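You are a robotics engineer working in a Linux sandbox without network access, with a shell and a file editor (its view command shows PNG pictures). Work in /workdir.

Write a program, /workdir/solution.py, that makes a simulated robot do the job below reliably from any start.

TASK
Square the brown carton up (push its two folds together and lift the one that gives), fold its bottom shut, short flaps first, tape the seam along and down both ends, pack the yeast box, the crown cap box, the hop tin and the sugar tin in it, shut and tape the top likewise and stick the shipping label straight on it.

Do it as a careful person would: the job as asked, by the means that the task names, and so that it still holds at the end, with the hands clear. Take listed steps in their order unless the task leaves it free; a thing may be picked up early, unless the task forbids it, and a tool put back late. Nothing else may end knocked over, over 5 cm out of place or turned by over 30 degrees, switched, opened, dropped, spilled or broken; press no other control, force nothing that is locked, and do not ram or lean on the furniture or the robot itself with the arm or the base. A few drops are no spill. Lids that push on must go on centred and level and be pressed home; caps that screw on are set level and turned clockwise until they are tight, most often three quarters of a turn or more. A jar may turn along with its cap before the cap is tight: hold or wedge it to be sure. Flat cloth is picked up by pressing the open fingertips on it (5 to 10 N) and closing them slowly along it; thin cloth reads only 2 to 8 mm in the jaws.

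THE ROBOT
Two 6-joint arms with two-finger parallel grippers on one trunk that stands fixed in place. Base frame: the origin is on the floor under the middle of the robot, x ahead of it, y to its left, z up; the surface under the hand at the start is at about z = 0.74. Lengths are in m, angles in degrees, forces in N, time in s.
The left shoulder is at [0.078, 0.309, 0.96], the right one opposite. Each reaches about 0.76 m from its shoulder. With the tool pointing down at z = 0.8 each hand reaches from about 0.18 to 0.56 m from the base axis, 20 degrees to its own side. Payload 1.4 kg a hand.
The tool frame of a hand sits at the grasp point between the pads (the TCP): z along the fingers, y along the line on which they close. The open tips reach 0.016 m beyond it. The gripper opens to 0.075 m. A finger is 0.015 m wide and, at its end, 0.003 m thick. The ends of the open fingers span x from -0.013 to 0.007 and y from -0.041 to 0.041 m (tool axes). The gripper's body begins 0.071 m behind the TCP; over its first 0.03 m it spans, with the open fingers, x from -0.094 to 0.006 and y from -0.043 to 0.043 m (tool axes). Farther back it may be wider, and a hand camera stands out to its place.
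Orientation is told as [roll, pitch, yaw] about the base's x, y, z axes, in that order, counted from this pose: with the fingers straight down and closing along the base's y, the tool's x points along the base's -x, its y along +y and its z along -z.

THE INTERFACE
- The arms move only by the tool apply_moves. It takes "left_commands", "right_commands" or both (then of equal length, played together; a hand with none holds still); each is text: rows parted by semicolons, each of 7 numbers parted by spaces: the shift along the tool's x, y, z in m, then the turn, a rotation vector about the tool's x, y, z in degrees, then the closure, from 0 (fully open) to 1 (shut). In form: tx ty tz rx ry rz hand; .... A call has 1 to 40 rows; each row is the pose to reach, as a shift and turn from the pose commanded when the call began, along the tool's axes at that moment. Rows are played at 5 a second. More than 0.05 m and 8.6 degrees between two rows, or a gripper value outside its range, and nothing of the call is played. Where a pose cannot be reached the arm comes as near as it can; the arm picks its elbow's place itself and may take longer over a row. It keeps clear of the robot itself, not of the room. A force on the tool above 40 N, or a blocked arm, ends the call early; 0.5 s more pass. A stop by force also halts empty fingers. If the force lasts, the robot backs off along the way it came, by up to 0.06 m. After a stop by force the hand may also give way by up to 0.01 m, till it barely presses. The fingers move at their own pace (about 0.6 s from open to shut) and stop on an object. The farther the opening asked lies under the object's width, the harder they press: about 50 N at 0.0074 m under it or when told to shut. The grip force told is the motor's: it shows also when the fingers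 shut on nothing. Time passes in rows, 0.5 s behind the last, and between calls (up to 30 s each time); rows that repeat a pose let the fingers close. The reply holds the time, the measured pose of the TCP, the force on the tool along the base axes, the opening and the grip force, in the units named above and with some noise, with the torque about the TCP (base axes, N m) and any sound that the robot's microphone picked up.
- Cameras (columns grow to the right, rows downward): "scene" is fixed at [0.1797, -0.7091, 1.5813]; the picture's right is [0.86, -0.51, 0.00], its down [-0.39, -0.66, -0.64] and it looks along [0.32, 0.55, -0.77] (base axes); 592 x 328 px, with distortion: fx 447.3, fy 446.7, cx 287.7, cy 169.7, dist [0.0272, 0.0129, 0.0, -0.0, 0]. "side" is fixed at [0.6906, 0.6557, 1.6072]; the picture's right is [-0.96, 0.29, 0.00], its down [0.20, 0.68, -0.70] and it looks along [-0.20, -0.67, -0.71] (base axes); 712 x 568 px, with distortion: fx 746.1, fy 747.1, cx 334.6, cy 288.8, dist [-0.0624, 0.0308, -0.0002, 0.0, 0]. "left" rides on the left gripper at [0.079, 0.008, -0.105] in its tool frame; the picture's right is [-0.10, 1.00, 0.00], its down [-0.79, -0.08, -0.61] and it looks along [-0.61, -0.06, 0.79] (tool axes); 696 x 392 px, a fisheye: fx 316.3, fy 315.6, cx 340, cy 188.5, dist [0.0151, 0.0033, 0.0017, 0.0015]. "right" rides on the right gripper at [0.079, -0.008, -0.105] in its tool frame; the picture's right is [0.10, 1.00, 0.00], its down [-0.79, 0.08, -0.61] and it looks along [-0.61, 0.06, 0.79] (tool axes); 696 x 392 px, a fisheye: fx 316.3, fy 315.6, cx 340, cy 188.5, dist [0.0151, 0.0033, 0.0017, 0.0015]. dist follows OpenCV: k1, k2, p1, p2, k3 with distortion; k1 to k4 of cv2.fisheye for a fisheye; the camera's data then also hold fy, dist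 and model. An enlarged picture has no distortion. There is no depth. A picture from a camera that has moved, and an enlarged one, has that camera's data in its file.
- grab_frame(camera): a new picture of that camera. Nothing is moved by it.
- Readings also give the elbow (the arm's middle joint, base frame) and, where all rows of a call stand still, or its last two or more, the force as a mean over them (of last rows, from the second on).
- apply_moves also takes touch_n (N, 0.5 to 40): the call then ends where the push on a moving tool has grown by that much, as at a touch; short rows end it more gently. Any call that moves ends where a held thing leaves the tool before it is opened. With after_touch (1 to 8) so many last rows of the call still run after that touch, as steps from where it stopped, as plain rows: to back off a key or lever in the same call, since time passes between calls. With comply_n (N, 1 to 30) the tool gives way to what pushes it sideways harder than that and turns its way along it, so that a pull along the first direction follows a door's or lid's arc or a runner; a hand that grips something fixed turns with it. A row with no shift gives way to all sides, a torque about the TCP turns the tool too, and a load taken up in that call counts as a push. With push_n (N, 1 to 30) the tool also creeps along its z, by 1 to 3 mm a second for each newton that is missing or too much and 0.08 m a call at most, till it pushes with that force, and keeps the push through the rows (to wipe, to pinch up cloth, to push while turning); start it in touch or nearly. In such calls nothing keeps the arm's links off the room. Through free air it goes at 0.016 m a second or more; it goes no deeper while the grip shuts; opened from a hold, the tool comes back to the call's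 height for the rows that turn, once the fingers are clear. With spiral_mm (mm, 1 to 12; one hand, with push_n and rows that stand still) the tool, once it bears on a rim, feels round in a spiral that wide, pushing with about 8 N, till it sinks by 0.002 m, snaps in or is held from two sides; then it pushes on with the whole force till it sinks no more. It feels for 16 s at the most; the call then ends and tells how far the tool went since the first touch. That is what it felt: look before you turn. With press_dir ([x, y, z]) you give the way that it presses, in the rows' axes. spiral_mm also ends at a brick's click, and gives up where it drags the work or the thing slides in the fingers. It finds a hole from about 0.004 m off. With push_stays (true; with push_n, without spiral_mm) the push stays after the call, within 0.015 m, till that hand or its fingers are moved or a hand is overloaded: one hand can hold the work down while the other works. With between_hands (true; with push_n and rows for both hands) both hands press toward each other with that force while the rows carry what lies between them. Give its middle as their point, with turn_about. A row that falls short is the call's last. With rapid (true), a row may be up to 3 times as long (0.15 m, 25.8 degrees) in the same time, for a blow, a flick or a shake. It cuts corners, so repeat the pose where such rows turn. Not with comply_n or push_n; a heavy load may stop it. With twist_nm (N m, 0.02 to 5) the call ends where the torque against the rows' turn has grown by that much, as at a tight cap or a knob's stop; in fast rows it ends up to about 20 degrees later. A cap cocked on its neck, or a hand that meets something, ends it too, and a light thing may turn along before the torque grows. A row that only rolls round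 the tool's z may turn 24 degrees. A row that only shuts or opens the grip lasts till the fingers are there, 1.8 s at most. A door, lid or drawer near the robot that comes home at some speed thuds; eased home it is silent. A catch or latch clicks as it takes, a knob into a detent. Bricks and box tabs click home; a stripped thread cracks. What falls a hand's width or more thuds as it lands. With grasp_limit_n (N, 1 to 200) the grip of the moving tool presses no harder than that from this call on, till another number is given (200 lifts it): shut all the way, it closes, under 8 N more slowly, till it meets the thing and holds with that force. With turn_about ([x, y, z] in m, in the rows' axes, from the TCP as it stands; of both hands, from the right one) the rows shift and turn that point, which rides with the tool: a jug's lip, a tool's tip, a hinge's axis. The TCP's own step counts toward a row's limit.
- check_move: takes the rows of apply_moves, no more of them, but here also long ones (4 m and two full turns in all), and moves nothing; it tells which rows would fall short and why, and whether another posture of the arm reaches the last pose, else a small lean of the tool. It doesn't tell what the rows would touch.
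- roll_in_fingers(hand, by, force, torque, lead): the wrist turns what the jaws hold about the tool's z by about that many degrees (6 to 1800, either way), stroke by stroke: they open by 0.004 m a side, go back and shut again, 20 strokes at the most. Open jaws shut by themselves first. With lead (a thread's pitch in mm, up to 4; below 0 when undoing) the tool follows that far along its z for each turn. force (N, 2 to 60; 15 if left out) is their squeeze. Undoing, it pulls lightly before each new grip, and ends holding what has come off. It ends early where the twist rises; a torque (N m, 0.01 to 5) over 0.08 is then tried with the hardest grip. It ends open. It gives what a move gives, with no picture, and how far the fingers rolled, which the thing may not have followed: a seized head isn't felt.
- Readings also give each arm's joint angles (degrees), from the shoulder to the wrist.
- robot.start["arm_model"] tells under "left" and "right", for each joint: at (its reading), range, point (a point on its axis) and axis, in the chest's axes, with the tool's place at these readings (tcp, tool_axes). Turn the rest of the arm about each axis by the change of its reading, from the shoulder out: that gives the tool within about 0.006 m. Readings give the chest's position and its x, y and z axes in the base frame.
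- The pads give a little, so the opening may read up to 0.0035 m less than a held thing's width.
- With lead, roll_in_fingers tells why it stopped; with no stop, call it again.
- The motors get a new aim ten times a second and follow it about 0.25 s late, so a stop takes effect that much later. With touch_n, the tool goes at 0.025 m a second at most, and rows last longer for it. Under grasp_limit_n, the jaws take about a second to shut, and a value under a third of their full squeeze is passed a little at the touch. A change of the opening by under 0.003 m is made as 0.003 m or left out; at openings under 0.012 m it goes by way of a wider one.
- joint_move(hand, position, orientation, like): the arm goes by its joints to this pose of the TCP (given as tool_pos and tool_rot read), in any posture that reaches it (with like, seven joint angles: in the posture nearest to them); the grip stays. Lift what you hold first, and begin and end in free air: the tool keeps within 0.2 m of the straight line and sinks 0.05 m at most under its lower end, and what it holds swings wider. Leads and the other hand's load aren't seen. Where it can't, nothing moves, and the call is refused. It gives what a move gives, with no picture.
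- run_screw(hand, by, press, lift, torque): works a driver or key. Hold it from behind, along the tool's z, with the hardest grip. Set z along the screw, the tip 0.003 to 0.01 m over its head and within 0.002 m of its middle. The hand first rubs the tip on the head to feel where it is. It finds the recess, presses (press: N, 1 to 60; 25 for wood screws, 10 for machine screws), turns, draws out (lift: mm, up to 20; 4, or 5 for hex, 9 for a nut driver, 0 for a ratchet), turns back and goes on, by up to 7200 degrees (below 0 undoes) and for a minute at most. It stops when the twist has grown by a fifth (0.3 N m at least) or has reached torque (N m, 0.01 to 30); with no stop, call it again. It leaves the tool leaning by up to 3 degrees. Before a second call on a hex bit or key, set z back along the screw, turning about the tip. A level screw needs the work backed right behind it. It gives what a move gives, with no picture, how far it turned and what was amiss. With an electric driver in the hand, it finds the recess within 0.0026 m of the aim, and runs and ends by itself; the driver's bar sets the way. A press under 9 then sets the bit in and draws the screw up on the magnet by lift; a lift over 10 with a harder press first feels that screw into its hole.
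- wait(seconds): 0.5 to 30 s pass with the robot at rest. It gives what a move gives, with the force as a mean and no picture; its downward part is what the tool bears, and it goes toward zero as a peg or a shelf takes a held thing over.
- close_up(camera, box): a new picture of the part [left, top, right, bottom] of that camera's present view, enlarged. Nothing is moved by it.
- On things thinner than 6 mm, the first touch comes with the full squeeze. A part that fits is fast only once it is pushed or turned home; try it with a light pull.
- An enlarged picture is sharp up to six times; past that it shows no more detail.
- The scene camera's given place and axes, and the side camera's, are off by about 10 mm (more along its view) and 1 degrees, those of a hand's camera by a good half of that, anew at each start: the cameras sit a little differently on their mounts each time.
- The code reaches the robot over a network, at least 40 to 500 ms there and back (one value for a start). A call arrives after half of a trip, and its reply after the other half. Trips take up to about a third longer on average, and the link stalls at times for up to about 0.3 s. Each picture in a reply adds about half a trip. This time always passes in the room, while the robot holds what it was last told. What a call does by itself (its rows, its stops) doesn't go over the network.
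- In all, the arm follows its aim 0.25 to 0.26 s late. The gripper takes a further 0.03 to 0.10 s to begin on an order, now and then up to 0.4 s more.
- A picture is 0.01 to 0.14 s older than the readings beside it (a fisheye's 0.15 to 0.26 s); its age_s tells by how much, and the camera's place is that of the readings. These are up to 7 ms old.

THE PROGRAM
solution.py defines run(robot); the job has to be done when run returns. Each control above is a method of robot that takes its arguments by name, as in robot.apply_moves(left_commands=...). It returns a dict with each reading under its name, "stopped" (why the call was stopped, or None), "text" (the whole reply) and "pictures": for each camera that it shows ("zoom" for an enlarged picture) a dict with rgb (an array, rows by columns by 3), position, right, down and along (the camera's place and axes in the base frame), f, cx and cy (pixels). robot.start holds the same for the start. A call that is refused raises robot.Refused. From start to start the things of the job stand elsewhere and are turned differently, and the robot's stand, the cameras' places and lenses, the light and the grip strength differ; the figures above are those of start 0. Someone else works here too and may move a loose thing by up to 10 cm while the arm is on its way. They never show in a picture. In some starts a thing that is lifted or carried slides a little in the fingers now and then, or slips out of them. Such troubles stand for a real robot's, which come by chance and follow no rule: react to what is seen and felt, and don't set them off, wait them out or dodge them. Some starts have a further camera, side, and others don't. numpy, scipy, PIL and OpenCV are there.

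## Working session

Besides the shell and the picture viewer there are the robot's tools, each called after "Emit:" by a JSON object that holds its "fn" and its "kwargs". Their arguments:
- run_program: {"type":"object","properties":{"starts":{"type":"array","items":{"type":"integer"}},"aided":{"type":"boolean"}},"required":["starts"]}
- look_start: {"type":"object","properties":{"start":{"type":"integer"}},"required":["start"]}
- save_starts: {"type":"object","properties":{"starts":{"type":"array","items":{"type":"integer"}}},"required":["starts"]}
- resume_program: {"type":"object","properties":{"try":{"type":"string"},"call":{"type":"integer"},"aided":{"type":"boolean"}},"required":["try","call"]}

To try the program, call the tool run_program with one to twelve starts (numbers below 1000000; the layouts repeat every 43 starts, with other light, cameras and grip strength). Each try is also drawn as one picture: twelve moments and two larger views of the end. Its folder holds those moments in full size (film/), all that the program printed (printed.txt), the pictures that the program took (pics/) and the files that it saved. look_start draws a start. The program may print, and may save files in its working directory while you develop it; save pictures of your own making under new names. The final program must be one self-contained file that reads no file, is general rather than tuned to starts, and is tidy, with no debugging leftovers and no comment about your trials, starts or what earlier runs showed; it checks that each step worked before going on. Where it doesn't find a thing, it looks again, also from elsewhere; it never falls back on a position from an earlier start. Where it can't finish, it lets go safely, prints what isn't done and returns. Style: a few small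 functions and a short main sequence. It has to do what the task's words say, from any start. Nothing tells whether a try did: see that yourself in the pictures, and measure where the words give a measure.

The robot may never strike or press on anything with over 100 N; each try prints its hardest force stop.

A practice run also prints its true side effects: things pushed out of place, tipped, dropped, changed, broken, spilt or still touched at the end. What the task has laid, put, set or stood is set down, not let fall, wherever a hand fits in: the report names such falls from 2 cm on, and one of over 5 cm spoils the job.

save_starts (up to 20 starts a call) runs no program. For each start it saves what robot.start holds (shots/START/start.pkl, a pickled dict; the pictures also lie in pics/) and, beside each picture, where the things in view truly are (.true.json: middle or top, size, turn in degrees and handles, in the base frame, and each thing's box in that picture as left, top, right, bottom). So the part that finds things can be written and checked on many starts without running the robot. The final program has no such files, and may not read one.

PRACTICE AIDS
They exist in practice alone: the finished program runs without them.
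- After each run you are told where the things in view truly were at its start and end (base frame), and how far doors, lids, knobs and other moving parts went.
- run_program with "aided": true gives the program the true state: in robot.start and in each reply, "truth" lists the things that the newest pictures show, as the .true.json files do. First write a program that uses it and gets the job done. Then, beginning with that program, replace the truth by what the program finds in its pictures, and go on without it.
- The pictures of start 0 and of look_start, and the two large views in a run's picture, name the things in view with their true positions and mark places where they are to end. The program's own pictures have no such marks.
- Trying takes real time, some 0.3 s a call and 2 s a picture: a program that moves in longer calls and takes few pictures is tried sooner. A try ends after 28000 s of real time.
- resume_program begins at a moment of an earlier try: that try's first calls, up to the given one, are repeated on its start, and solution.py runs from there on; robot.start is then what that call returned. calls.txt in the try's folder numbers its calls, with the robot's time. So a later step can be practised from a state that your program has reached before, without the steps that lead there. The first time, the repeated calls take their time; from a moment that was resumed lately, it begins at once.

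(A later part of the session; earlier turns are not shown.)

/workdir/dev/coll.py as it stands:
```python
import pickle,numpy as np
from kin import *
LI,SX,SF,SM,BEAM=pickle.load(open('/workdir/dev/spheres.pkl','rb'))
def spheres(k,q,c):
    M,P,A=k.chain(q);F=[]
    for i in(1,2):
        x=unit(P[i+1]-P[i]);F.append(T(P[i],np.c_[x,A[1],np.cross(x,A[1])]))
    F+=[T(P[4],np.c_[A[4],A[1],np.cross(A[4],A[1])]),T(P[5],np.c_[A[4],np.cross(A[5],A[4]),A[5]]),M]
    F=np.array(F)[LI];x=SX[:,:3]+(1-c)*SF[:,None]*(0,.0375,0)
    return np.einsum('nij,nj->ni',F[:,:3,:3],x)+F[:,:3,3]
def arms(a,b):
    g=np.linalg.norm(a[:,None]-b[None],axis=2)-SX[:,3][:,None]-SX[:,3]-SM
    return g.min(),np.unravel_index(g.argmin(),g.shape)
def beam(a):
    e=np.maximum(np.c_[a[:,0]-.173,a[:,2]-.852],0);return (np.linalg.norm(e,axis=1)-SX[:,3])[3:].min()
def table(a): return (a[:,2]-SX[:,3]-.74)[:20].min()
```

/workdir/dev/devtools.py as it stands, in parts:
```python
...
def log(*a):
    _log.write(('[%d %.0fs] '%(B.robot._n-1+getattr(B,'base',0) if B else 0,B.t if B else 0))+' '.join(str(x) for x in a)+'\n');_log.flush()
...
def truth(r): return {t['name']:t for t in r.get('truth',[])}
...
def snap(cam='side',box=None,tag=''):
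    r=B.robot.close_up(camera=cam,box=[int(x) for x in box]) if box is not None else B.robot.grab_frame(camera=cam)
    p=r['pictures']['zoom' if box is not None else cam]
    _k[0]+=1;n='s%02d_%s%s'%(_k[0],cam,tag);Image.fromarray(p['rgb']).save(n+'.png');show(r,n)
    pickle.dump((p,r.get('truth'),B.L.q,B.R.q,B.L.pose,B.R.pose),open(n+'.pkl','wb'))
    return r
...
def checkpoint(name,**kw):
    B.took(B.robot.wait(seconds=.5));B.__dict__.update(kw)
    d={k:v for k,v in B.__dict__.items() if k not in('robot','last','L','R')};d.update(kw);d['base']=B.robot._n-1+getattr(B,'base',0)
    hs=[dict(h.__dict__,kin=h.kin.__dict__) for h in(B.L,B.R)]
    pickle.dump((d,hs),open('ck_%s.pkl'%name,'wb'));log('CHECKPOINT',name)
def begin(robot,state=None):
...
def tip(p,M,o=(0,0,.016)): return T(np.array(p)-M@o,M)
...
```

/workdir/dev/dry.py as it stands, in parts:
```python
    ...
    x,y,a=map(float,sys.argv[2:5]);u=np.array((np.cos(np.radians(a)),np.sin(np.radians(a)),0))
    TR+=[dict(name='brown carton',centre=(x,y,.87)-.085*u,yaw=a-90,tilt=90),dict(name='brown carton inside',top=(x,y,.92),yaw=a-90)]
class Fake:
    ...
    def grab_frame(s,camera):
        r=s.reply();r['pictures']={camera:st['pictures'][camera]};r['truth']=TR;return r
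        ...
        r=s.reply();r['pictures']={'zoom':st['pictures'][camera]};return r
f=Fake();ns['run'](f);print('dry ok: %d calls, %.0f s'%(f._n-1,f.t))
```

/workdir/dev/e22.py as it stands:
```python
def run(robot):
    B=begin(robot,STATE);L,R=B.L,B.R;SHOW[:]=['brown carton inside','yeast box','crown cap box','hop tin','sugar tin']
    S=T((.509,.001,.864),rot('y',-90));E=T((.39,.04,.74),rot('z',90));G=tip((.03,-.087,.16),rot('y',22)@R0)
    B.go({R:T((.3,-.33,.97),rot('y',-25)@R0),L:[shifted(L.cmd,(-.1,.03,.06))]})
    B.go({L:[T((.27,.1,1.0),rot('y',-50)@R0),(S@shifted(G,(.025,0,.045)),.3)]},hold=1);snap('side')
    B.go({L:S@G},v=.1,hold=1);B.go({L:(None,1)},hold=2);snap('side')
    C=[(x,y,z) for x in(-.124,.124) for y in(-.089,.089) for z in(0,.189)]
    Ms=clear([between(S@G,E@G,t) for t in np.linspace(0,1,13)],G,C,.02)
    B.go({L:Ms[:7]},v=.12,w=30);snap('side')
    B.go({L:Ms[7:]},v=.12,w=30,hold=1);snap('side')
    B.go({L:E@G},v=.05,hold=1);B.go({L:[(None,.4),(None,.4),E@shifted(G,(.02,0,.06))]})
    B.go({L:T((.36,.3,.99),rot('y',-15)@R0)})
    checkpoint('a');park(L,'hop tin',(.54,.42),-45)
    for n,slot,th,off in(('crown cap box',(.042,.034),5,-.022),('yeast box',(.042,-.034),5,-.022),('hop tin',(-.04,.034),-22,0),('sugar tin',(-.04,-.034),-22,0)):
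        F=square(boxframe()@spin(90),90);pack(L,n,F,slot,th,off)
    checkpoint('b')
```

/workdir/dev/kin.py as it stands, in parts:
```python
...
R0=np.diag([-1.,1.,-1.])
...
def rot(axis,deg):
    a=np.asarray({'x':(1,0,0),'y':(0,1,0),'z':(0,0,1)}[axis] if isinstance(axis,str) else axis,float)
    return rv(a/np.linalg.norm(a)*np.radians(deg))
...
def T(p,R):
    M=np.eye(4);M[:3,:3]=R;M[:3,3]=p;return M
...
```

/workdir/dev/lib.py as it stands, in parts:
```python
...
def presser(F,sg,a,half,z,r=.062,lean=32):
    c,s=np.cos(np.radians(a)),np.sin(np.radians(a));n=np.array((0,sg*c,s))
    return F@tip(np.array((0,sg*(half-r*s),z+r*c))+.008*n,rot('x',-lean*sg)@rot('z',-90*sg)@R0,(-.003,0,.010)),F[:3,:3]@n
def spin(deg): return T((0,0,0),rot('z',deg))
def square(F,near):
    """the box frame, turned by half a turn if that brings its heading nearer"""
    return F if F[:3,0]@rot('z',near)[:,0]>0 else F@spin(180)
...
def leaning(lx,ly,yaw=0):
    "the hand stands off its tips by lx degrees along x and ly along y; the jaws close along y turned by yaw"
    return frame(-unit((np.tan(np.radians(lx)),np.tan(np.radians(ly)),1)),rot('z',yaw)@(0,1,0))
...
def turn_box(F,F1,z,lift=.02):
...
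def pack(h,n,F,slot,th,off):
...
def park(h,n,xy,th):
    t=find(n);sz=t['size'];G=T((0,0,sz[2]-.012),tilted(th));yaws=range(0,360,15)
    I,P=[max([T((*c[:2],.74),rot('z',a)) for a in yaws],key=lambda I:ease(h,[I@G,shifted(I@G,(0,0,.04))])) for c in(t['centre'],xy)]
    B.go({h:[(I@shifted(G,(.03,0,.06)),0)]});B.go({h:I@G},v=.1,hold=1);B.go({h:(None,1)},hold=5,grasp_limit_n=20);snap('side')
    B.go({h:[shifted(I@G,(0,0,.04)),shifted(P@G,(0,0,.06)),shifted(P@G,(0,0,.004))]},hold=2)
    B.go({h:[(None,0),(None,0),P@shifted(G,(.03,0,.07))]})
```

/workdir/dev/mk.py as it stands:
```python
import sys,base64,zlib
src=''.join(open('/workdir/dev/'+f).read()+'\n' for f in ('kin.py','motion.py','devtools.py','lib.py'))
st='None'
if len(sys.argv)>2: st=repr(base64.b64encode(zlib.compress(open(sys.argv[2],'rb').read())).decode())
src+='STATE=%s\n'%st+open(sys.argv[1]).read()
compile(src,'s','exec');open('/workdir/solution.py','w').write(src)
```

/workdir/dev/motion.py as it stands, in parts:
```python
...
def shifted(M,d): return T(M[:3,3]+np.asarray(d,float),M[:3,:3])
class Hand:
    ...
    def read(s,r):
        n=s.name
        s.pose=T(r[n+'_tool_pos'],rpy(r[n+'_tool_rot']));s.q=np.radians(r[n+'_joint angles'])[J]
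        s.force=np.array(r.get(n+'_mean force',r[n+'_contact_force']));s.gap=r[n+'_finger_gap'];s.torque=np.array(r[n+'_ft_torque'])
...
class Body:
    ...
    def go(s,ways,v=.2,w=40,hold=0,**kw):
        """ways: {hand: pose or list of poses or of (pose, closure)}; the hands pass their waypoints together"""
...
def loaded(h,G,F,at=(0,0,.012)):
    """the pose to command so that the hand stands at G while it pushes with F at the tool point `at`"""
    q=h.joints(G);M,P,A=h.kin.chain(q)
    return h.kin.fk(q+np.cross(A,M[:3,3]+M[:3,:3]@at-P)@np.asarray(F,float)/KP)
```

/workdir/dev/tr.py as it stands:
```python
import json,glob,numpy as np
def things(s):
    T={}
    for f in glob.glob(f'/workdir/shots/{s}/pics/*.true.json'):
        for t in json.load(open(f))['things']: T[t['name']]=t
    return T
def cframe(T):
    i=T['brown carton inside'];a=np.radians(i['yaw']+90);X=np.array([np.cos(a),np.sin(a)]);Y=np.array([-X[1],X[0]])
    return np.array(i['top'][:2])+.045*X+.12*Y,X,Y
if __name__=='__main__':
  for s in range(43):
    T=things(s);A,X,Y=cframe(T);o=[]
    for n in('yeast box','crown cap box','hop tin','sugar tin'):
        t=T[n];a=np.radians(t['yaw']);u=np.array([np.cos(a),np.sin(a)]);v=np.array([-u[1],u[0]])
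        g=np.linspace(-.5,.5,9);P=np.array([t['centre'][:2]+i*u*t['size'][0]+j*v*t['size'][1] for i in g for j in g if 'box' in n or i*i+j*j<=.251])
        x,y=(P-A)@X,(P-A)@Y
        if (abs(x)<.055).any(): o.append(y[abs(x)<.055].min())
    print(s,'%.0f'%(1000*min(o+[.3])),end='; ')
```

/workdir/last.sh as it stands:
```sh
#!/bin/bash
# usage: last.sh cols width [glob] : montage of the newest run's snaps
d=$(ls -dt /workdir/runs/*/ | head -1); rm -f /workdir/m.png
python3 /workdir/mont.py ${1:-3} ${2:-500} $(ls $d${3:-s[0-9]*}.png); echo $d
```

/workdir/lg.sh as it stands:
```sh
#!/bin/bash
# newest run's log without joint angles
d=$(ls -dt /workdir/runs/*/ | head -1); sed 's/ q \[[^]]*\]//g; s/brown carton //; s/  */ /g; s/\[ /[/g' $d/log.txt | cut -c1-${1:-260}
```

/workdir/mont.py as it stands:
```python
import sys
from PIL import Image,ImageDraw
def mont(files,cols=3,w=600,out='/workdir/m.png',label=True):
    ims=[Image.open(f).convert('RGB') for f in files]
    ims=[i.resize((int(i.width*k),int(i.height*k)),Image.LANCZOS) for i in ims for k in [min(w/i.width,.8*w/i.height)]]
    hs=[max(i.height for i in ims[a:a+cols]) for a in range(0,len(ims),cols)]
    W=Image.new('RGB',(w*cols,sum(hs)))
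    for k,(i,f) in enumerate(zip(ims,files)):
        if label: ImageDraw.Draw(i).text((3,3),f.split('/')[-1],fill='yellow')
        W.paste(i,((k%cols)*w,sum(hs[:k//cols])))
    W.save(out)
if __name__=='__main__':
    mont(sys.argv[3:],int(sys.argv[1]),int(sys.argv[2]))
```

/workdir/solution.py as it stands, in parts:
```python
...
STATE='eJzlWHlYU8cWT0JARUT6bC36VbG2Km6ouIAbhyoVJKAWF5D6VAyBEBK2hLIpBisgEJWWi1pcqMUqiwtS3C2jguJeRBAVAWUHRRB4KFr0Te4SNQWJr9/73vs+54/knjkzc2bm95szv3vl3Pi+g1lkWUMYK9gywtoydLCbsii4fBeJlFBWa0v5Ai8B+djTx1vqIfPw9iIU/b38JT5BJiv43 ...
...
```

```bash
cd /workdir; ./lg.sh 400 | sed 's/bbf [0-9.]*; //; s/tNone//; s/array//g; s/[flr]bf [0-9.]*;//g; s/[blr]w [0-9.]*;*//g; s/brown carton //' | cut -c1-230; ./last.sh 5 320
```

```text
[223 482s] RESUMED [0. 0.1 0.1] 0.0639 [-0.1 -0.1 0.1] 0.0
[224 487s] play 20 r [0.298 -0.331 0.97 ] err [-2. -1. 0.] 0.6deg F [-2.9 1.3 -2.6] gap 0.0 l [0.364 0.183 0.927] err [1. -1. -3.] 0.2deg F [2.5 0. -1.4] gap 0.0639
[225 494s] play 31 l [0.289 -0.083 0.924] err [0. 2. -2.] 0.3deg F [-0.3 4.4 1.3] gap 0.0519
[226 494s] s01_side inside [0.502, 0.0, 0.867] y89.0 ; btf 3.8;  crown cap box [0.385, 0.469, 0.76] y-155.0 t0;  hop tin [0.682, 0.282, 0.76] y-85.0 t0;   rtf 1.2; sugar tin [0.568, 0.294, 0.759] y86.0 t0; yeast box [0.378, 0.305,
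[227 496s] play 4 l [0.333 -0.087 0.903] err [-1. -1. 3.] 0.5deg F [-0.8 -0.3 1. ] gap 0.0519
[228 497s] play 3 l [0.334 -0.084 0.902] err [-1. 1. 2.] 1.1deg F [-0.4 0.2 1.5] gap 0.0027
[229 497s] s02_side inside [0.501, 0.001, 0.868] y85.0 ; btf 3.8;  crown cap box [0.385, 0.469, 0.76] y-155.0 t0;  ftf 1.1; hop tin [0.682, 0.282, 0.76] y-85.0 t0;   rtf 1.2; sugar tin [0.568, 0.294, 0.759] y86.0 t0; yeast box [0.
[230 501s] play 13 l [0.402 -0.006 1.039] err [-4. -1. -3.] 0.6deg F [-5.4 5.4 -5.5] gap 0.0027
[231 501s] s03_side btf 3.8;  crown cap box [0.385, 0.469, 0.76] y-155.0 t0;  hop tin [0.682, 0.282, 0.76] y-85.0 t0;   rtf 1.2;  sugar tin [0.568, 0.294, 0.759] y86.0 t0; yeast box [0.378, 0.305, 0.755] y-171.0 t0
[232 505s] play 13 l [0.477 0.077 0.933] err [-1. 1. -2.] 1.3deg F [0.1 0.4 -0.1] gap 0.0027
[233 505s] s04_side btf 3.8;  crown cap box [0.385, 0.469, 0.76] y-155.0 t0;  ftf -2.2; hop tin [0.682, 0.282, 0.76] y-85.0 t0;   rtf 1.2;  sugar tin [0.568, 0.294, 0.759] y86.0 t0; yeast box [0.378, 0.305, 0.755] y-171.0 t0
[234 507s] play 3 l [0.478 0.077 0.92 ] err [0. 1. 5.] 1.0deg F [2.3 -0.1 2.9] gap 0.0027
[235 508s] play 4 l [0.477 0.097 0.969] err [-1. 1. -6.] 0.7deg F [-6.2 0.4 -2.4] gap 0.045
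[236 512s] play 13 l [0.36 0.299 0.989] err [0. -2. -2.] 0.5deg F [2.7 -1.7 1.9] gap 0.045
[237 513s] CHECKPOINT a
[239 516s] play 9 l [0.648 0.286 0.829] err [-5. 3. 0.] 0.3deg F [-10.4 0.2 1.5] gap 0.075
[240 518s] play 5 l [0.68 0.283 0.769] err [-2. 1. 1.] 0.2deg F [-2.8 0.4 0. ] gap 0.075
[241 521s] play 6 {'grasp_limit_n': 20} l [0.683 0.283 0.769] err [0. 1. 1.] 0.2deg F [-0.6 0.1 0.4] gap 0.0531
[242 521s] s05_side btf 3.8; crown cap box [0.385, 0.469, 0.76] y-155.0 t0;  ftf 1.4; hop tin [0.682, 0.284, 0.76] y-85.0 t0;   rtf 1.2;  sugar tin [0.568, 0.294, 0.759] y86.0 t0; yeast box [0.378, 0.305, 0.755] y-171.0 t0
[243 524s] play 10 l [0.537 0.42 0.771] err [-3. 0. -2.] 1.0deg F [0.5 0.1 0.9] gap 0.0531
[244 526s] play 4 l [0.518 0.406 0.84 ] err [4. 1. 1.] 0.6deg F [4.6 1.4 -2. ] gap 0.075
[245 526s] s06_side btf 3.8; crown cap box [0.385, 0.469, 0.76] y-155.0 t0; ftf 1.4; hop tin [0.537, 0.421, 0.76] y-56.0 t0;    rtf 1.2;  sugar tin [0.568, 0.294, 0.759] y86.0 t0; yeast box [0.378, 0.305, 0.755] y-171.0 t0
/workdir/runs/046_start12/
```

```bash
cd /workdir/dev; cat >> devtools.py <<'E'
def boxlong():
    "true frame of the standing box, x along the long walls"
    t={}
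    for c in('side','scene','left','right'):
        t.update(truth(B.robot.grab_frame(camera=c)))
        P=[[t[k]['centre'][:2] for k in('brown carton %s wall'%n,'brown carton %s top flap'%n) if k in t] for n in('left','right')]
        if all(P): break
    a,b=np.array(P[0][0]),np.array(P[1][0]);F=T((*(a+b)/2,.74),rot('z',np.degrees(np.arctan2(*(a-b)[::-1]))));log('box',F[:3,3],np.degrees(np.arctan2(*(a-b)[::-1])).round());return F
E
cat > e23.py <<'E'
def run(robot):
    B=begin(robot,STATE);L,R=B.L,B.R;SHOW[:]=['yeast box','crown cap box','hop tin','sugar tin']
    park(L,'hop tin',(.54,.42),-45)
    for n,slot,th,off in(('crown cap box',(.042,.034),5,-.022),('yeast box',(.042,-.034),5,-.022),('hop tin',(-.04,.034),-22,0),('sugar tin',(-.04,-.034),-22,0)):
        F=square(boxlong(),90);pack(L,n,F,slot,th,off)
    checkpoint('b')
E
python3 mk.py e23.py ../runs/046_start12/ck_a.pkl
```

```text
(no output)
```

Emit:
{"fn": "resume_program", "kwargs": {"try": "046_start12", "call": 237, "aided": true}}

```text
start 12: the program ran to its end; ended at 637 s after 64 calls; force stops 0; side effects: none; picture: runs/047_start12/film.png
truly, at the start (base frame, m): brown carton middle [0.48, 0.075, 0.742], turned -90.0 degrees; yeast box middle [0.378, 0.305, 0.755], turned -171.0 degrees; brown carton inside top [0.435, 0.075, 0.828], turned -90.0 degrees; crown cap box middle [0.385, 0.469, 0.76], turned -155.0 degrees; hop tin middle [0.682, 0.282, 0.76], turned -85.0 degrees; sugar tin middle [0.568, 0.294, 0.759], turned 86.0 degrees; shipping label middle [0.665, -0.28, 0.815], turned -90.0 degrees; brown carton back bottom flap middle [0.386, -0.095, 0.752], turned to 0.0 degrees (shut 90.0, open 0.0); brown carton right bottom flap middle [0.39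, -0.13, 0.745], turned to -0.0 degrees (shut 90.0, open 0.0); brown carton front bottom flap middle [0.386, 0.075, 0.742], turned to 0.0 degrees (shut 90.0, open 0.0); brown carton left bottom flap middle [0.39, 0.11, 0.749], turned to 0.0 degrees (shut 90.0, open 0.0); brown carton back wall middle [0.48, -0.095, 0.752], turned to 178.0 degrees (shut 90.0, open 0.0); brown carton left wall middle [0.48, 0.11, 0.749], turned to 2.0 degrees (shut 90.0, open 0.0); brown carton right wall middle [0.48, -0.13, 0.745], turned to 2.0 degrees (shut 90.0, open 0.0); brown carton back top flap middle [0.574, -0.095, 0.752], turned to 0.0 degrees (shut 90.0, open 0.0); brown carton left top flap middle [0.57, 0.11, 0.749], turned to 0.0 degrees (shut 90.0, open 0.0)
truly, at the end (base frame, m): brown carton middle [0.47, 0.028, 0.792], turned -95.0 degrees; yeast box middle [0.42, 0.059, 0.762], turned 84.0 degrees; brown carton inside top [0.383, 0.035, 0.748], turned -95.0 degrees; crown cap box middle [0.349, 0.081, 0.767], turned 80.0 degrees; hop tin middle [0.345, 0.005, 0.766], turned -166.0 degrees; sugar tin middle [0.41, -0.009, 0.766], turned -9.0 degrees; shipping label middle [0.665, -0.28, 0.815], turned -90.0 degrees; brown carton left top flap middle [0.393, 0.153, 0.882], turned to 0.2 degrees (shut 90.0, open 0.0); red tape gun middle [0.291, -0.371, 0.769], turned 62.0 degrees; brown carton left wall middle [0.393, 0.154, 0.792], turned to 87.7 degrees (shut 90.0, open 0.0); brown carton right top flap middle [0.373, -0.089, 0.882], turned to 0.3 degrees (shut 90.0, open 0.0); brown carton back top flap middle [0.298, 0.036, 0.886], turned to 2.7 degrees (shut 90.0, open 0.0); brown carton right wall middle [0.373, -0.089, 0.792], turned to 87.7 degrees (shut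 90.0, open 0.0); brown carton front top flap middle [0.469, 0.028, 0.886], turned to 1.3 degrees (shut 90.0, open 0.0); brown carton left bottom flap middle [0.391, 0.11, 0.745], turned to 89.7 degrees (shut 90.0, open 0.0); brown carton back wall middle [0.296, 0.036, 0.792], turned to 92.3 degrees (shut 90.0, open 0.0)
truly, parts that move: brown carton back bottom flap turns from 90 (shut) to 0 (open) degrees: 0 at the start, 0 to 90.1 on the way, 90 at the end; brown carton right bottom flap turns from 90 (shut) to 0 (open) degrees: -0 at the start, -0 to 89.8 on the way, 89.7 at the end; brown carton front bottom flap turns from 90 (shut) to 0 (open) degrees: 0 at the start, 0 to 90.1 on the way, 90 at the end; brown carton left bottom flap turns from 90 (shut) to 0 (open) degrees: 0 at the start, 0 to 89.9 on the way, 89.7 at the end; brown carton back wall turns from 90 (shut) to 0 (open) degrees: 178 at the start, 92.3 to 178 on the way, 92.3 at the end; brown carton left wall turns from 90 (shut) to 0 (open) degrees: 2 at the start, 2 to 87.7 on the way, 87.7 at the end; brown carton right wall turns from 90 (shut) to 0 (open) degrees: 2 at the start, 2 to 87.7 on the way, 87.7 at the end; brown carton back top flap turns from 90 (shut) to 0 (open) degrees: 0 at the start, 0 to 3.8 on the way, 2.7 at the end
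```

```bash
cd /workdir; ./lg.sh 400 | sed 's/bbf [0-9.]*; //; s/tNone//; s/array//g; s/[flr]bf [0-9.]*;//g; s/[blr]w [0-9.]*;*//g; s/brown carton //' | grep -v "_left" | cut -c1-250 | tail -n +8; ./last.sh 4 400
```

```text
[245 526s] box [0.392 0.037 0.74 ] 89.0
[246 526s] crown cap box [0.385, 0.469, 0.76] -155.0 [0.08, 0.052, 0.04]
[247 529s] play 7 l [0.407 0.479 0.847] err [1. 0. 2.] 0.6deg F [6. 2.2 -0.2] gap 0.075
[248 531s] play 5 l [0.406 0.479 0.777] err [1. 0. 3.] 0.2deg F [-0.6 -0.1 0.8] gap 0.075
[249 534s] play 6 {'grasp_limit_n': 20} l [0.406 0.479 0.775] err [0. 0. 1.] 0.2deg F [-0.9 -0.7 0.1] gap 0.0513
[250 540s] play 27 l [0.395 0.015 1. ] err [4. 1. 0.] 0.2deg F [6.2 -4.7 3.8] gap 0.0513
[252 543s] play 10 l [0.357 0.058 0.824] err [-1. 0. -6.] 0.7deg F [1.6 -2.7 -0.4] gap 0.0513
[253 545s] play 6 l [0.357 0.057 0.783] err [-1. -1. 1.] 0.6deg F [1.1 -0.6 1.1] gap 0.0513
[254 545s] s03_side btf 3.7;  crown cap box [0.358, 0.079, 0.768] y90.0 t1;  hop tin [0.537, 0.419, 0.76] y-56.0 t0;     sugar tin [0.568, 0.294, 0.759] y86.0 t0; yeast box [0.378, 0.305, 0.755] y-171.0 t0
[255 547s] play 3 l [0.358 0.057 0.783] err [-1. -1. 1.] 0.5deg F [-0.8 1.1 0.5] gap 0.0642
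[256 550s] play 10 l [0.39 0.013 1.001] err [-2. 0. 1.] 0.5deg F [-4.7 4.8 -3.4] gap 0.0642
[257 552s] play 8 l [0.36 0.302 0.99 ] err [0. 1. 0.] 0.5deg F [4.3 0.1 3. ] gap 0.0642
[258 552s] s04_side btf 3.6;  crown cap box [0.352, 0.079, 0.767] y90.0 t0; ftf 1.3; hop tin [0.537, 0.419, 0.76] y-56.0 t0;    sugar tin [0.568, 0.294, 0.759] y86.0 t0; yeast box [0.378, 0.305, 0.755] y-171.0 t0
[259 552s] box [0.381 0.037 0.74 ] 89.0
[260 552s] yeast box [0.378, 0.305, 0.755] -171.0 [0.085, 0.05, 0.03]
[261 557s] play 14 l [0.399 0.308 0.835] err [-1. -1. 0.] 0.6deg F [0.2 0.5 1. ] gap 0.075
[262 559s] play 5 l [0.399 0.307 0.766] err [-1. -2. 2.] 0.6deg F [-0.8 -0.3 1.1] gap 0.075
[263 562s] play 6 {'grasp_limit_n': 20} l [0.4 0.308 0.765] err [-1. -1. 0.] 0.1deg F [-0.2 -0.2 0.1] gap 0.0489
[264 568s] play 25 l [0.38 0.014 0.99 ] err [-1. 1. 0.] 0.5deg F [-2.4 2.4 -1.8] gap 0.0489
[266 571s] play 10 l [0.412 0.056 0.821] err [-3. -1. 1.] 0.6deg F [-2.7 1.9 -0.3] gap 0.0489
[267 573s] play 6 l [0.422 0.047 0.793] err [7. -9. 20.] 3.0deg F [-0.4 -0.5 4.3] gap 0.0489 the left forearm leant on something, up to 8 N
[268 573s] s06_side  crown cap box [0.356, 0.079, 0.768] y89.0 t1;  ftf 1.1; hop tin [0.537, 0.419, 0.76] y-56.0 t0;     sugar tin [0.568, 0.294, 0.759] y86.0 t0; yeast box [0.422, 0.067, 0.782] y89.0 t4
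[269 575s] play 3 l [0.422 0.047 0.792] err [7. -10. 20.] 3.3deg F [-2.3 1.2 3.2] gap 0.0615 the left forearm leant on something, up to 10 N
[270 578s] play 10 l [0.38 0.012 0.992] err [-1. -1. 2.] 0.5deg F [-1.5 0.8 -1.8] gap 0.0618 the left forearm leant on something, up to 7 N
[271 580s] play 8 l [0.361 0.302 0.989] err [1. 1. -2.] 0.3deg F [2.6 -1.2 1.9] gap 0.0618
[272 580s] s07_side btf 3.6;  crown cap box [0.354, 0.084, 0.767] y82.0 t0; ftf 1.4; hop tin [0.537, 0.419, 0.76] y-56.0 t0;    sugar tin [0.568, 0.294, 0.759] y86.0 t0; yeast box [0.426, 0.065, 0.762] y87.0 t4
[273 580s] box [0.391 0.036 0.74 ] 88.0
[274 580s] hop tin [0.537, 0.419, 0.76] -56.0 [0.054, 0.054, 0.04]
[275 585s] play 14 l [0.536 0.417 0.844] err [-1. -2. 0.] 0.8deg F [-7.8 -1.1 -0.4] gap 0.075
[276 587s] play 5 l [0.539 0.418 0.778] err [1. -2. 3.] 0.7deg F [-1.9 -0.9 0.9] gap 0.075
[277 590s] play 6 {'grasp_limit_n': 20} l [0.538 0.418 0.776] err [1. -1. 1.] 0.3deg F [-1.9 -0.3 0.5] gap 0.0525
[278 596s] play 25 l [0.392 0.014 1. ] err [1. 1. 1.] 0.3deg F [-3.1 1.6 -2.5] gap 0.0525
[280 599s] play 10 l [0.353 0.001 0.825] err [-2. 3. -4.] 0.9deg F [2.1 -2. -1.9] gap 0.0525
[281 601s] play 6 l [0.353 -0. 0.785] err [-2. 2. 3.] 0.4deg F [-1.6 1.7 2.8] gap 0.0525
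[282 601s] s09_side btf 2.7;  crown cap box [0.351, 0.082, 0.767] y80.0 t0;  ftf 1.4; hop tin [0.353, 0.0, 0.768] y-163.0 t1;    sugar tin [0.568, 0.294, 0.759] y86.0 t0; yeast box [0.422, 0.061, 0.762] y85.0 t4
[283 603s] play 3 l [0.355 -0.002 0.785] err [0. 0. 3.] 0.5deg F [1.1 -0.7 1. ] gap 0.0654
[284 606s] play 10 l [0.391 0.012 1. ] err [1. -1. 0.] 0.5deg F [-8.7 6.6 -5.6] gap 0.0654
[285 608s] play 8 l [0.359 0.301 0.988] err [-1. 0. -3.] 0.3deg F [5. -0.4 2.2] gap 0.0654
[286 608s] s10_side btf 2.7;  crown cap box [0.347, 0.082, 0.767] y80.0 t0; ftf 1.3; hop tin [0.35, 0.003, 0.767] y-163.0 t7;    sugar tin [0.568, 0.294, 0.759] y86.0 t0; yeast box [0.418, 0.059, 0.762] y84.0 t4
[287 608s] box [0.381 0.033 0.74 ] 85.0
[288 608s] sugar tin [0.568, 0.294, 0.759] 86.0 [0.05, 0.05, 0.038]
[289 612s] play 12 l [0.566 0.291 0.843] err [-3. -3. 0.] 0.7deg F [-3.8 -0.2 3.2] gap 0.0744
[290 614s] play 5 l [0.569 0.293 0.776] err [1. -2. 4.] 0.5deg F [0.2 -0.7 1. ] gap 0.0744
[291 618s] play 6 {'grasp_limit_n': 20} l [0.57 0.293 0.775] err [1. -1. 3.] 0.4deg F [-0.8 -0.1 0.3] gap 0.0492
[292 623s] play 24 l [0.381 0.009 0.998] err [2. 0. 1.] 0.2deg F [-2.5 2.6 -3.1] gap 0.0492
[294 626s] play 10 l [0.409 -0.008 0.826] err [-2. 1. -2.] 0.6deg F [-0.6 1.9 -0.6] gap 0.0492
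[295 628s] play 6 l [0.409 -0.009 0.785] err [-2. 1. 5.] 0.5deg F [-0.8 0.9 3. ] gap 0.0492
[296 628s] s12_side btf 2.7;  crown cap box [0.347, 0.082, 0.767] y80.0 t0;  ftf 1.3; hop tin [0.35, 0.003, 0.767] y-163.0 t7;    sugar tin [0.409, -0.009, 0.767] y-8.0 t2; yeast box [0.418, 0.06, 0.762] y84.0 t4
[297 630s] play 3 l [0.409 -0.01 0.784] err [-2. 0. 3.] 0.4deg F [2. -1.1 0.8] gap 0.0621
[298 633s] play 10 l [0.38 0.009 0.999] err [1. 0. 1.] 0.5deg F [-3.8 2.4 -4.3] gap 0.0621
[299 635s] play 8 l [0.361 0.301 0.989] err [1. 0. -2.] 0.6deg F [5.7 -0.3 2.8] gap 0.0621
[300 635s] s13_side btf 2.7;  crown cap box [0.349, 0.081, 0.767] y80.0 t0; ftf 1.3; hop tin [0.345, 0.005, 0.766] y-166.0 t7;    sugar tin [0.41, -0.009, 0.766] y-9.0 t0; yeast box [0.42, 0.059, 0.762] y84.0 t4
[301 637s] CHECKPOINT b
/workdir/runs/047_start12/
```

View /workdir/m.png

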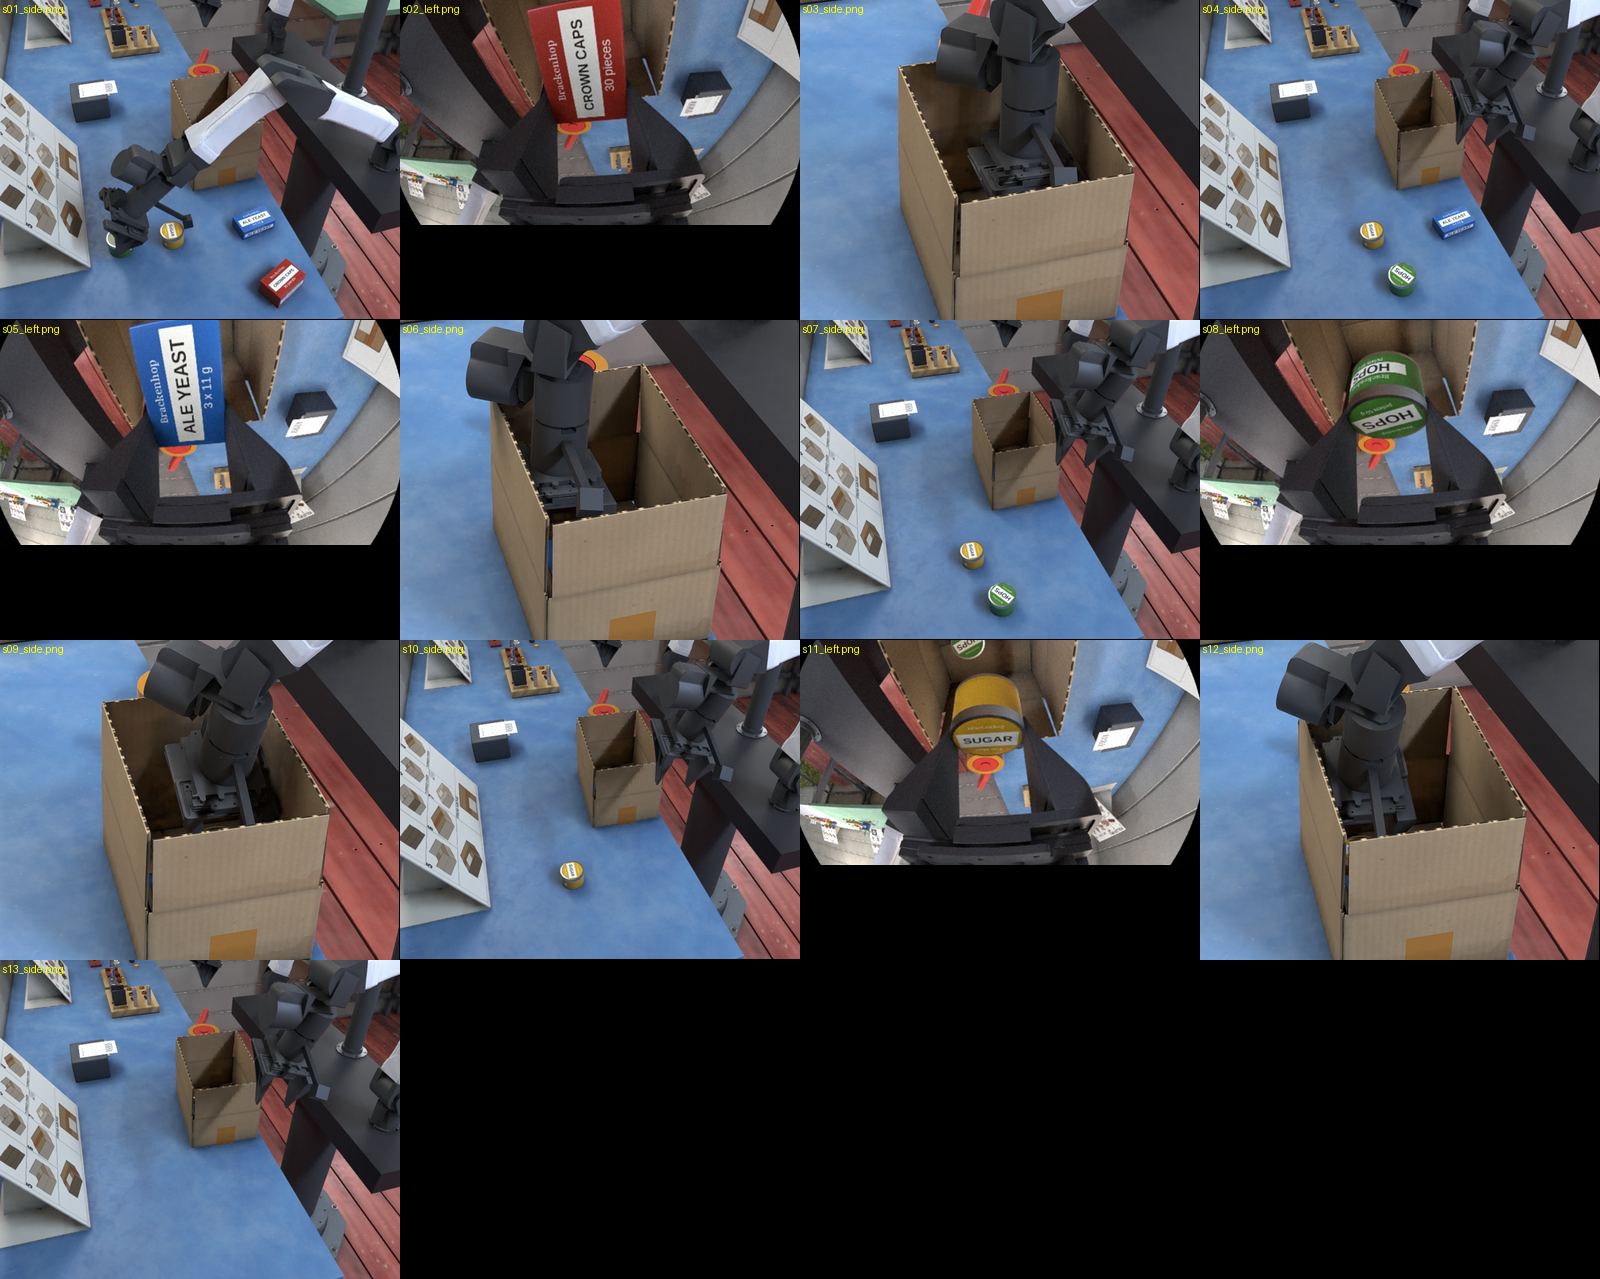

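```bash
cd /workdir/dev
cat e12.py e13.py e14.py e15.py e16.py
```

```text
def pusher(F,sg,a,half,z,r=.068,lean=22):
    """outer pad on the outside of the flap on side sg of F, folded in by a"""
    c,s=np.cos(np.radians(a)),np.sin(np.radians(a));n=np.array((0,sg*c,s))
    return F@tip(np.array((0,sg*(half-r*s),z+r*c))+.002*n,rot('x',-lean*sg)@R0,(-.003,sg*.019,.016)),F[:3,:3]@n
def run(robot):
    B=begin(robot,STATE);L,R=B.L,B.R
    L0,R0_=L.cmd.copy(),shifted(R.pose,(0,-.003,-.003))
    def d(a): return .085*np.array((np.sin(np.radians(a)),1-np.cos(np.radians(a)),0))
    c=(L0[:3,3]+R0_[:3,3])/2
    def W(a): return T(c+(a*.0001,0,0),rot('z',max(0,a-90)*.2))@T(-c,np.eye(3))
    def to(A,hold=1): B.go({L:[W(a)@shifted(L0,-d(a)) for a in A],R:[W(a)@shifted(R0_,d(a)) for a in A]},v=.12,hold=hold)
    to(np.arange(10,131,10));snap('side');B.took(robot.wait(seconds=20));snap('side');to((120,110,100,90))
    B.go({h:[(None,.5),(None,.5),shifted(h.cmd,(0,0,.02))@T((0,0,-.02),np.eye(3))] for h in(L,R)})
    F=boxframe();B.took(robot.wait(seconds=10));F=boxframe()
    checkpoint('a');HS=((L,1),(R,-1))
    def P(h,sg,a,f=0,**k):
        M,n=pusher(F,sg,a,.116,.181,**k);return loaded(h,M,-f*n) if f else M
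    B.go({h:[P(h,sg,-10,r=.102),P(h,sg,-12,r=.07)] for h,sg in HS});snap('side')
    for A in((0,10),(20,),(30,45),(60,75,90),(105,120,135)):
        B.go({h:[P(h,sg,a,np.clip(a/5,0,5)) for a in A] for h,sg in HS},v=.06,hold=2);t=truth(snap('side'))
        if abs(t['brown carton left wall']['now']-90)>25: return
    B.go({h:[P(h,sg,110),P(h,sg,90),P(h,sg,70),P(h,sg,25,r=.1)] for h,sg in HS});F=boxframe()
    B.took(robot.wait(seconds=20));snap('side')
    checkpoint('b')
def presser(F,sg,a,half,z,r=.062,lean=32):
    c,s=np.cos(np.radians(a)),np.sin(np.radians(a));n=np.array((0,sg*c,s))
    return F@tip(np.array((0,sg*(half-r*s),z+r*c))+.008*n,rot('x',-lean*sg)@rot('z',-90*sg)@R0,(-.003,0,.010)),F[:3,:3]@n
def run(robot):
    B=begin(robot,STATE);L,R=B.L,B.R
    F=boxframe();HS=((L,1),(R,-1))
    def P(h,sg,a,f=0,**k):
        M,n=presser(F,sg,a,.118,.181,**k);return loaded(h,M,-f*n) if f else M
    B.go({h:[shifted(h.cmd,(0,sg*.06,0)),(P(h,sg,10,r=.10),1),P(h,sg,30)] for h,sg in HS})
    for top,t in((120,0),(120,10),(120,30),(140,0),(140,20)):
        B.go({h:[P(h,sg,a,5) for a in (60,75,90,105,(105+top)/2,top)] for h,sg in HS},v=.1,hold=1);snap('side')
        if t: B.took(robot.wait(seconds=t));show(robot.grab_frame(camera='side'))
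        B.go({h:[P(h,sg,a) for a in (105,90,75,60,45)] for h,sg in HS},v=.1,hold=1);F=boxframe()
    checkpoint('a')
def gun(p,phi,psi=0):
    c,s=np.cos(np.radians(phi)),np.sin(np.radians(phi))
    return T(p,rot('z',psi)@np.array([(0,-c,-s),(0,-s,c),(-1,0,0)]).T)
GRIP=T((-.19,.029,-.006),rot('y',-35)@R0)
def run(robot):
    B=begin(robot,STATE);L,R=B.L,B.R;SHOW[:]=['red tape gun']
    G0=T((.499,-.398,.769),rot('z',5))@T((.141,-.046,0),np.eye(3));H=G0@GRIP
    B.go({L:[shifted(L.cmd,(0,.1,.06)),T((.3,.35,1.0),R0)],R:[shifted(R.cmd,(0,-.1,.06)),(T((.56,-.40,.87),rot('y',-37)@R0),0)]},hold=1)
    hzoom(R,at(G0,(-.06,.03,0)),.16)
    B.go({R:[(shifted(H,(0,0,.1)),.2),(shifted(H,(0,0,.03)),.2)]})
    B.go({R:H},v=.08,hold=1);snap('right')
    B.go({R:(None,1)},hold=3)
    B.go({R:shifted(H,(0,0,.12))},v=.08,hold=3);snap('right');snap('side')
    checkpoint('a')
    B.go({R:[gun((.55,-.3,.88),50,70)@GRIP,gun((.56,-.25,.9),65,90)@GRIP]},hold=2);snap('right');zoom('side',(.52,-.25,.97),.17);zoom('scene',(.52,-.25,.97),.2)
    checkpoint('b')
GRIP=T((-.19,.029,-.006),rot('y',-35)@R0)
def run(robot):
    B=begin(robot,STATE);L,R=B.L,B.R;SHOW[:]=['red tape gun','brown carton'];HS=((L,-1),(R,1))
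    G=T((.405,-.274,.769),rot('z',58))
    B.go({R:[carrying(R,shifted(G,(0,0,z)),GRIP) for z in(.1,.03)]},hold=2);log((G@GRIP)[:3,3],apart(R.pose,shifted(G,(0,0,.03))@GRIP));snap('right')
    B.go({R:[carrying(R,G,GRIP),G@GRIP]},v=.05,hold=1)
    B.go({R:[(None,.3),(None,.3),shifted(G@GRIP,(0,0,.1)),T((.3,-.25,1.04),rot('y',-25)@R0)]});snap('right')
    turn_box(boxframe()@spin(90),T((.43,.03,.74),rot('z',165)),.255)
    F=square(boxframe()@spin(90),165)
    checkpoint('a')
    def P(h,sg,a,f=0,r=.066):
        c,s=np.cos(np.radians(a)),np.sin(np.radians(a));n=np.array((0,sg*c,s));k=np.clip(a/90,0,1)
        M=F@tip(np.array((.06-(h is R)*.07*np.clip((a-45)/45,0,1),sg*(.087-r*s),.187+r*c))+.006*n,leaning(35,-25*(1-k),180) if h is L else leaning(15,40,180),(0,0,.012))
        return loaded(h,M,-f*F[:3,:3]@n) if f else M
    log([[round(ease(h,[P(h,sg,a)])) for a in(-20,0,45,90)] for h,sg in HS])
    B.go({h:[(P(h,sg,-25,r=.11),1),P(h,sg,-18)] for h,sg in HS})
    for A in((0,10,20),(30,45,60),(75,90)):
        B.go({h:[P(h,sg,a,np.clip(a/4,0,7)) for a in A] for h,sg in HS},v=.06,hold=2);t=truth(snap('side'))
    M=F@tip((.07,0,.189),leaning(35,0,180))
    B.go({L:[(loaded(L,M,(0,0,-9)),.55),loaded(L,M,(0,0,-16))]},v=.03,hold=2);snap('side')
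    B.go({R:[P(R,1,70),P(R,1,45),P(R,1,10,r=.1)]});snap('side');snap('left')
    checkpoint('b')
def run(robot):
    B=begin(robot,STATE);L,R=B.L,B.R;SHOW[:]=['red tape gun','brown carton'];H=.189
    B.go({L:[shifted(L.pose,(0,.0,.01)),shifted(L.pose,(-.01,.03,.09))]},v=.08)
    G=T((.292,-.369,.769),rot('z',60))@T((.141,-.046,0),np.eye(3))
    B.go({R:[T((.3,-.3,1.02),R.cmd[:3,:3]),(shifted(G@GRIPB,(0,0,.08)),.2),shifted(G@GRIPB,(0,0,.03))]});B.go({R:G@GRIPB},v=.06,hold=1);snap('right')
    B.go({R:(None,1)},hold=3)
    B.go({R:[carrying(R,shifted(G,(0,0,z)),GRIPB) for z in(.01,.1)]},v=.08,hold=1);snap('right')
    F=square(boxframe()@spin(90),165)
    def press(z,f): return loaded(L,F@tip((.075,0,H+z),leaning(35,0,180)),(0,0,-f))
    B.go({L:[(press(.08,0),.05),press(.05,0)]},hold=1);snap('left')
    B.go({L:[(press(.04,4),.05),(press(.028,12),.25),(press(.014,14),.38),(press(0,17),.45)]},v=.05,hold=2);snap('left')
    def gun(s,z,phi,fs=0,fz=0): return carrying(R,F@gunpose(s,z,phi),GRIPB,F[:3,:3]@(fs,0,fz))
    B.go({R:[carrying(R,T((.45,-.22,.92),between(G,F@gunpose(0,0,85),.5)[:3,:3]),GRIPB),shifted(gun(-.17,H-.03,85),(0,-.1,.02)),gun(-.16,H-.05,85)]},hold=2)
    log('roller',(np.linalg.inv(F)@R.pose@np.linalg.inv(GRIPB))[:3,3]);snap('right');zoom('side',at(F,(-.1,0,H)),.15)
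    checkpoint('a',F=F)
    for way in([(-.1365,H-.05,85,0,0),(-.1365,H-.05,85,5,0)],[(-.1365,H-.01,82,5,2)],[(-.133,H+.009,80,4,-2),(-.124,H+.0125,78,2,-5),(-.08,H+.0125,75,2,-5)],[(-.03,H+.0125,72,2,-5)]):
        B.go({R:[gun(*a) for a in way]},v=.04,hold=2)
        log('roller',(np.linalg.inv(F)@R.pose@np.linalg.inv(GRIPB))[:3,3]);snap('right');zoom('side',at(F,(-.1,0,H)),.15)
    checkpoint('b')
```

```bash
cd /workdir/dev; cat > e24.py <<'E'
def run(robot):
    B=begin(robot,STATE);L,R=B.L,B.R;SHOW[:]=[];H=.1055
    F=square(boxlong(),90)@spin(-90);HS=((L,1),(R,-1))
    def P(h,sg,a,f=0,**k):
        M,n=presser(F,sg,a,.121,.0995,**k);return loaded(h,M,-f*n) if f else M
    B.go({h:[(shifted(P(h,sg,-25),(0,0,.06)),1),P(h,sg,-25)] for h,sg in HS})
    for A in((-10,0,15,30),(45,60,75,90),(105,120,135)):
        B.go({h:[P(h,sg,a,np.clip(a/5,0,5)) for a in A] for h,sg in HS},v=.08,hold=1);snap('side')
    B.go({h:[P(h,sg,a) for a in (105,90,75,60,45)]+[shifted(P(h,sg,30),(0,sg*.06,.06))] for h,sg in HS},v=.15,hold=1);snap('side')
    checkpoint('a')
    turn_box(boxlong(),T((.43,.03,.74),rot('z',165)),.17,.002)
    F=square(boxlong(),165);HS=((L,-1),(R,1));snap('side')
    checkpoint('b')
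    def P(h,sg,a,f=0,r=.066):
        c,s=np.cos(np.radians(a)),np.sin(np.radians(a));n=np.array((0,sg*c,s));k=np.clip(a/90,0,1)
        M=F@tip(np.array((.06-(h is R)*.07*np.clip((a-45)/45,0,1),sg*(.087-r*s),H-.002+r*c))+.006*n,leaning(35,-25*(1-k),180) if h is L else leaning(15,40,180),(0,0,.012))
        return loaded(h,M,-f*F[:3,:3]@n) if f else M
    B.go({h:[(P(h,sg,-25,r=.12),1),P(h,sg,-18)] for h,sg in HS})
    for A in((0,10,20),(30,45),(60,),(75,86)):
        B.go({h:[P(h,sg,a,np.clip(a/4,0,7)) for a in A] for h,sg in HS},v=.06,hold=2);t=truth(snap('side'))
    B.go({h:[P(h,sg,70),P(h,sg,45),P(h,sg,10,r=.11)] for h,sg in HS});snap('side');boxlong()
    checkpoint('c')
E
python3 mk.py e24.py ../runs/047_start12/ck_b.pkl; sed -i "s/dict(name='brown carton inside',top=(x,y,.92),yaw=a-90)\]/dict(name='brown carton inside',top=(x,y,.92),yaw=a-90)]+[dict(name='brown carton %s wall'%n,centre=(x,y,.8)+k*.122*np.array((-u[1],u[0],0)),now=90) for n,k in(('left',1),('right',-1))]/" dry.py; python3 dry.py 12 .383 .035 -5 | cut -c1-150
```

```text
call 16 NEAR {'arms': (-0.014, 18, (10, 15))}
call 17 NEAR {'arms': (-0.014, 1, (10, 15))}
call 21 NEAR {'arms': (-0.067, 20, (9, 9))}
call 22 left SHORT 0.13061893665370744 29 31 [ 17.  57.  31.  79.  53. -88.] [0.536 0.088 0.959]
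call 22 right SHORT 0.19147902062329106 29 31 [ 78.  33.  71.  85. 130. 118.] [0.238 0.11  0.959]
call 22 NEAR {'arms': (-0.005, 1, (7, 8))}
call 23 left SHORT 0.14247621461723428 2 17 [ 18.  60.  31.  88.  53. -88.] [0.486 0.093 0.919]
call 23 right SHORT 0.16755185729360567 1 17 [ 73.  35.  79.  72. 131. 118.] [0.278 0.107 0.916]
call 25 left SHORT 0.024417050857275843 1 9 [ 19.  56.  41.  88.  53. -83.] [0.459 0.089 0.908]
call 31 left SHORT 0.08737818303448631 9 9 [ 19.  69.   2.  88.  53. -86.] [0.466 0.095 0.962]
call 31 right SHORT 0.1503256302703363 9 9 [ 70.  35.  68.  79. 131. 118.] [0.307 0.104 0.962]
dry ok: 34 calls, 53 s
```

```bash
cd /workdir/dev; python3 - <<'E'
s=open('devtools.py').read()
s=s.replace('''def boxlong():
    "true frame of the standing box, x along the long walls"
''','''DRY=False
def boxlong(*guess):
    "true frame of the standing box, x along the long walls"
    if DRY and guess: return T((*guess[:2],.74),rot('z',guess[2]))
''');open('devtools.py','w').write(s)
s=open('dry.py').read().replace("f=Fake();","ns['DRY']=True;f=Fake();");open('dry.py','w').write(s)
s=open('e24.py').read().replace("square(boxlong(),165)","square(boxlong(.43,.03,165),165)").replace("    checkpoint('a')\n","    B.go({h:T((.33,h.side*.27,.98),rot('y',-20)@R0) for h in(L,R)})\n    checkpoint('a')\n").replace("    B.go({h:[(P(h,sg,-25,r=.12),1)","    B.go({h:T((.33,h.side*.22,.98),rot('y',-20)@R0) for h in(L,R)})\n    B.go({h:[(P(h,sg,-25,r=.12),1)");open('e24.py','w').write(s)
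E
python3 mk.py e24.py ../runs/047_start12/ck_b.pkl;python3 dry.py 12 .383 .035 -5 | cut -c1-150
```

```text
dry ok: 34 calls, 43 s
```

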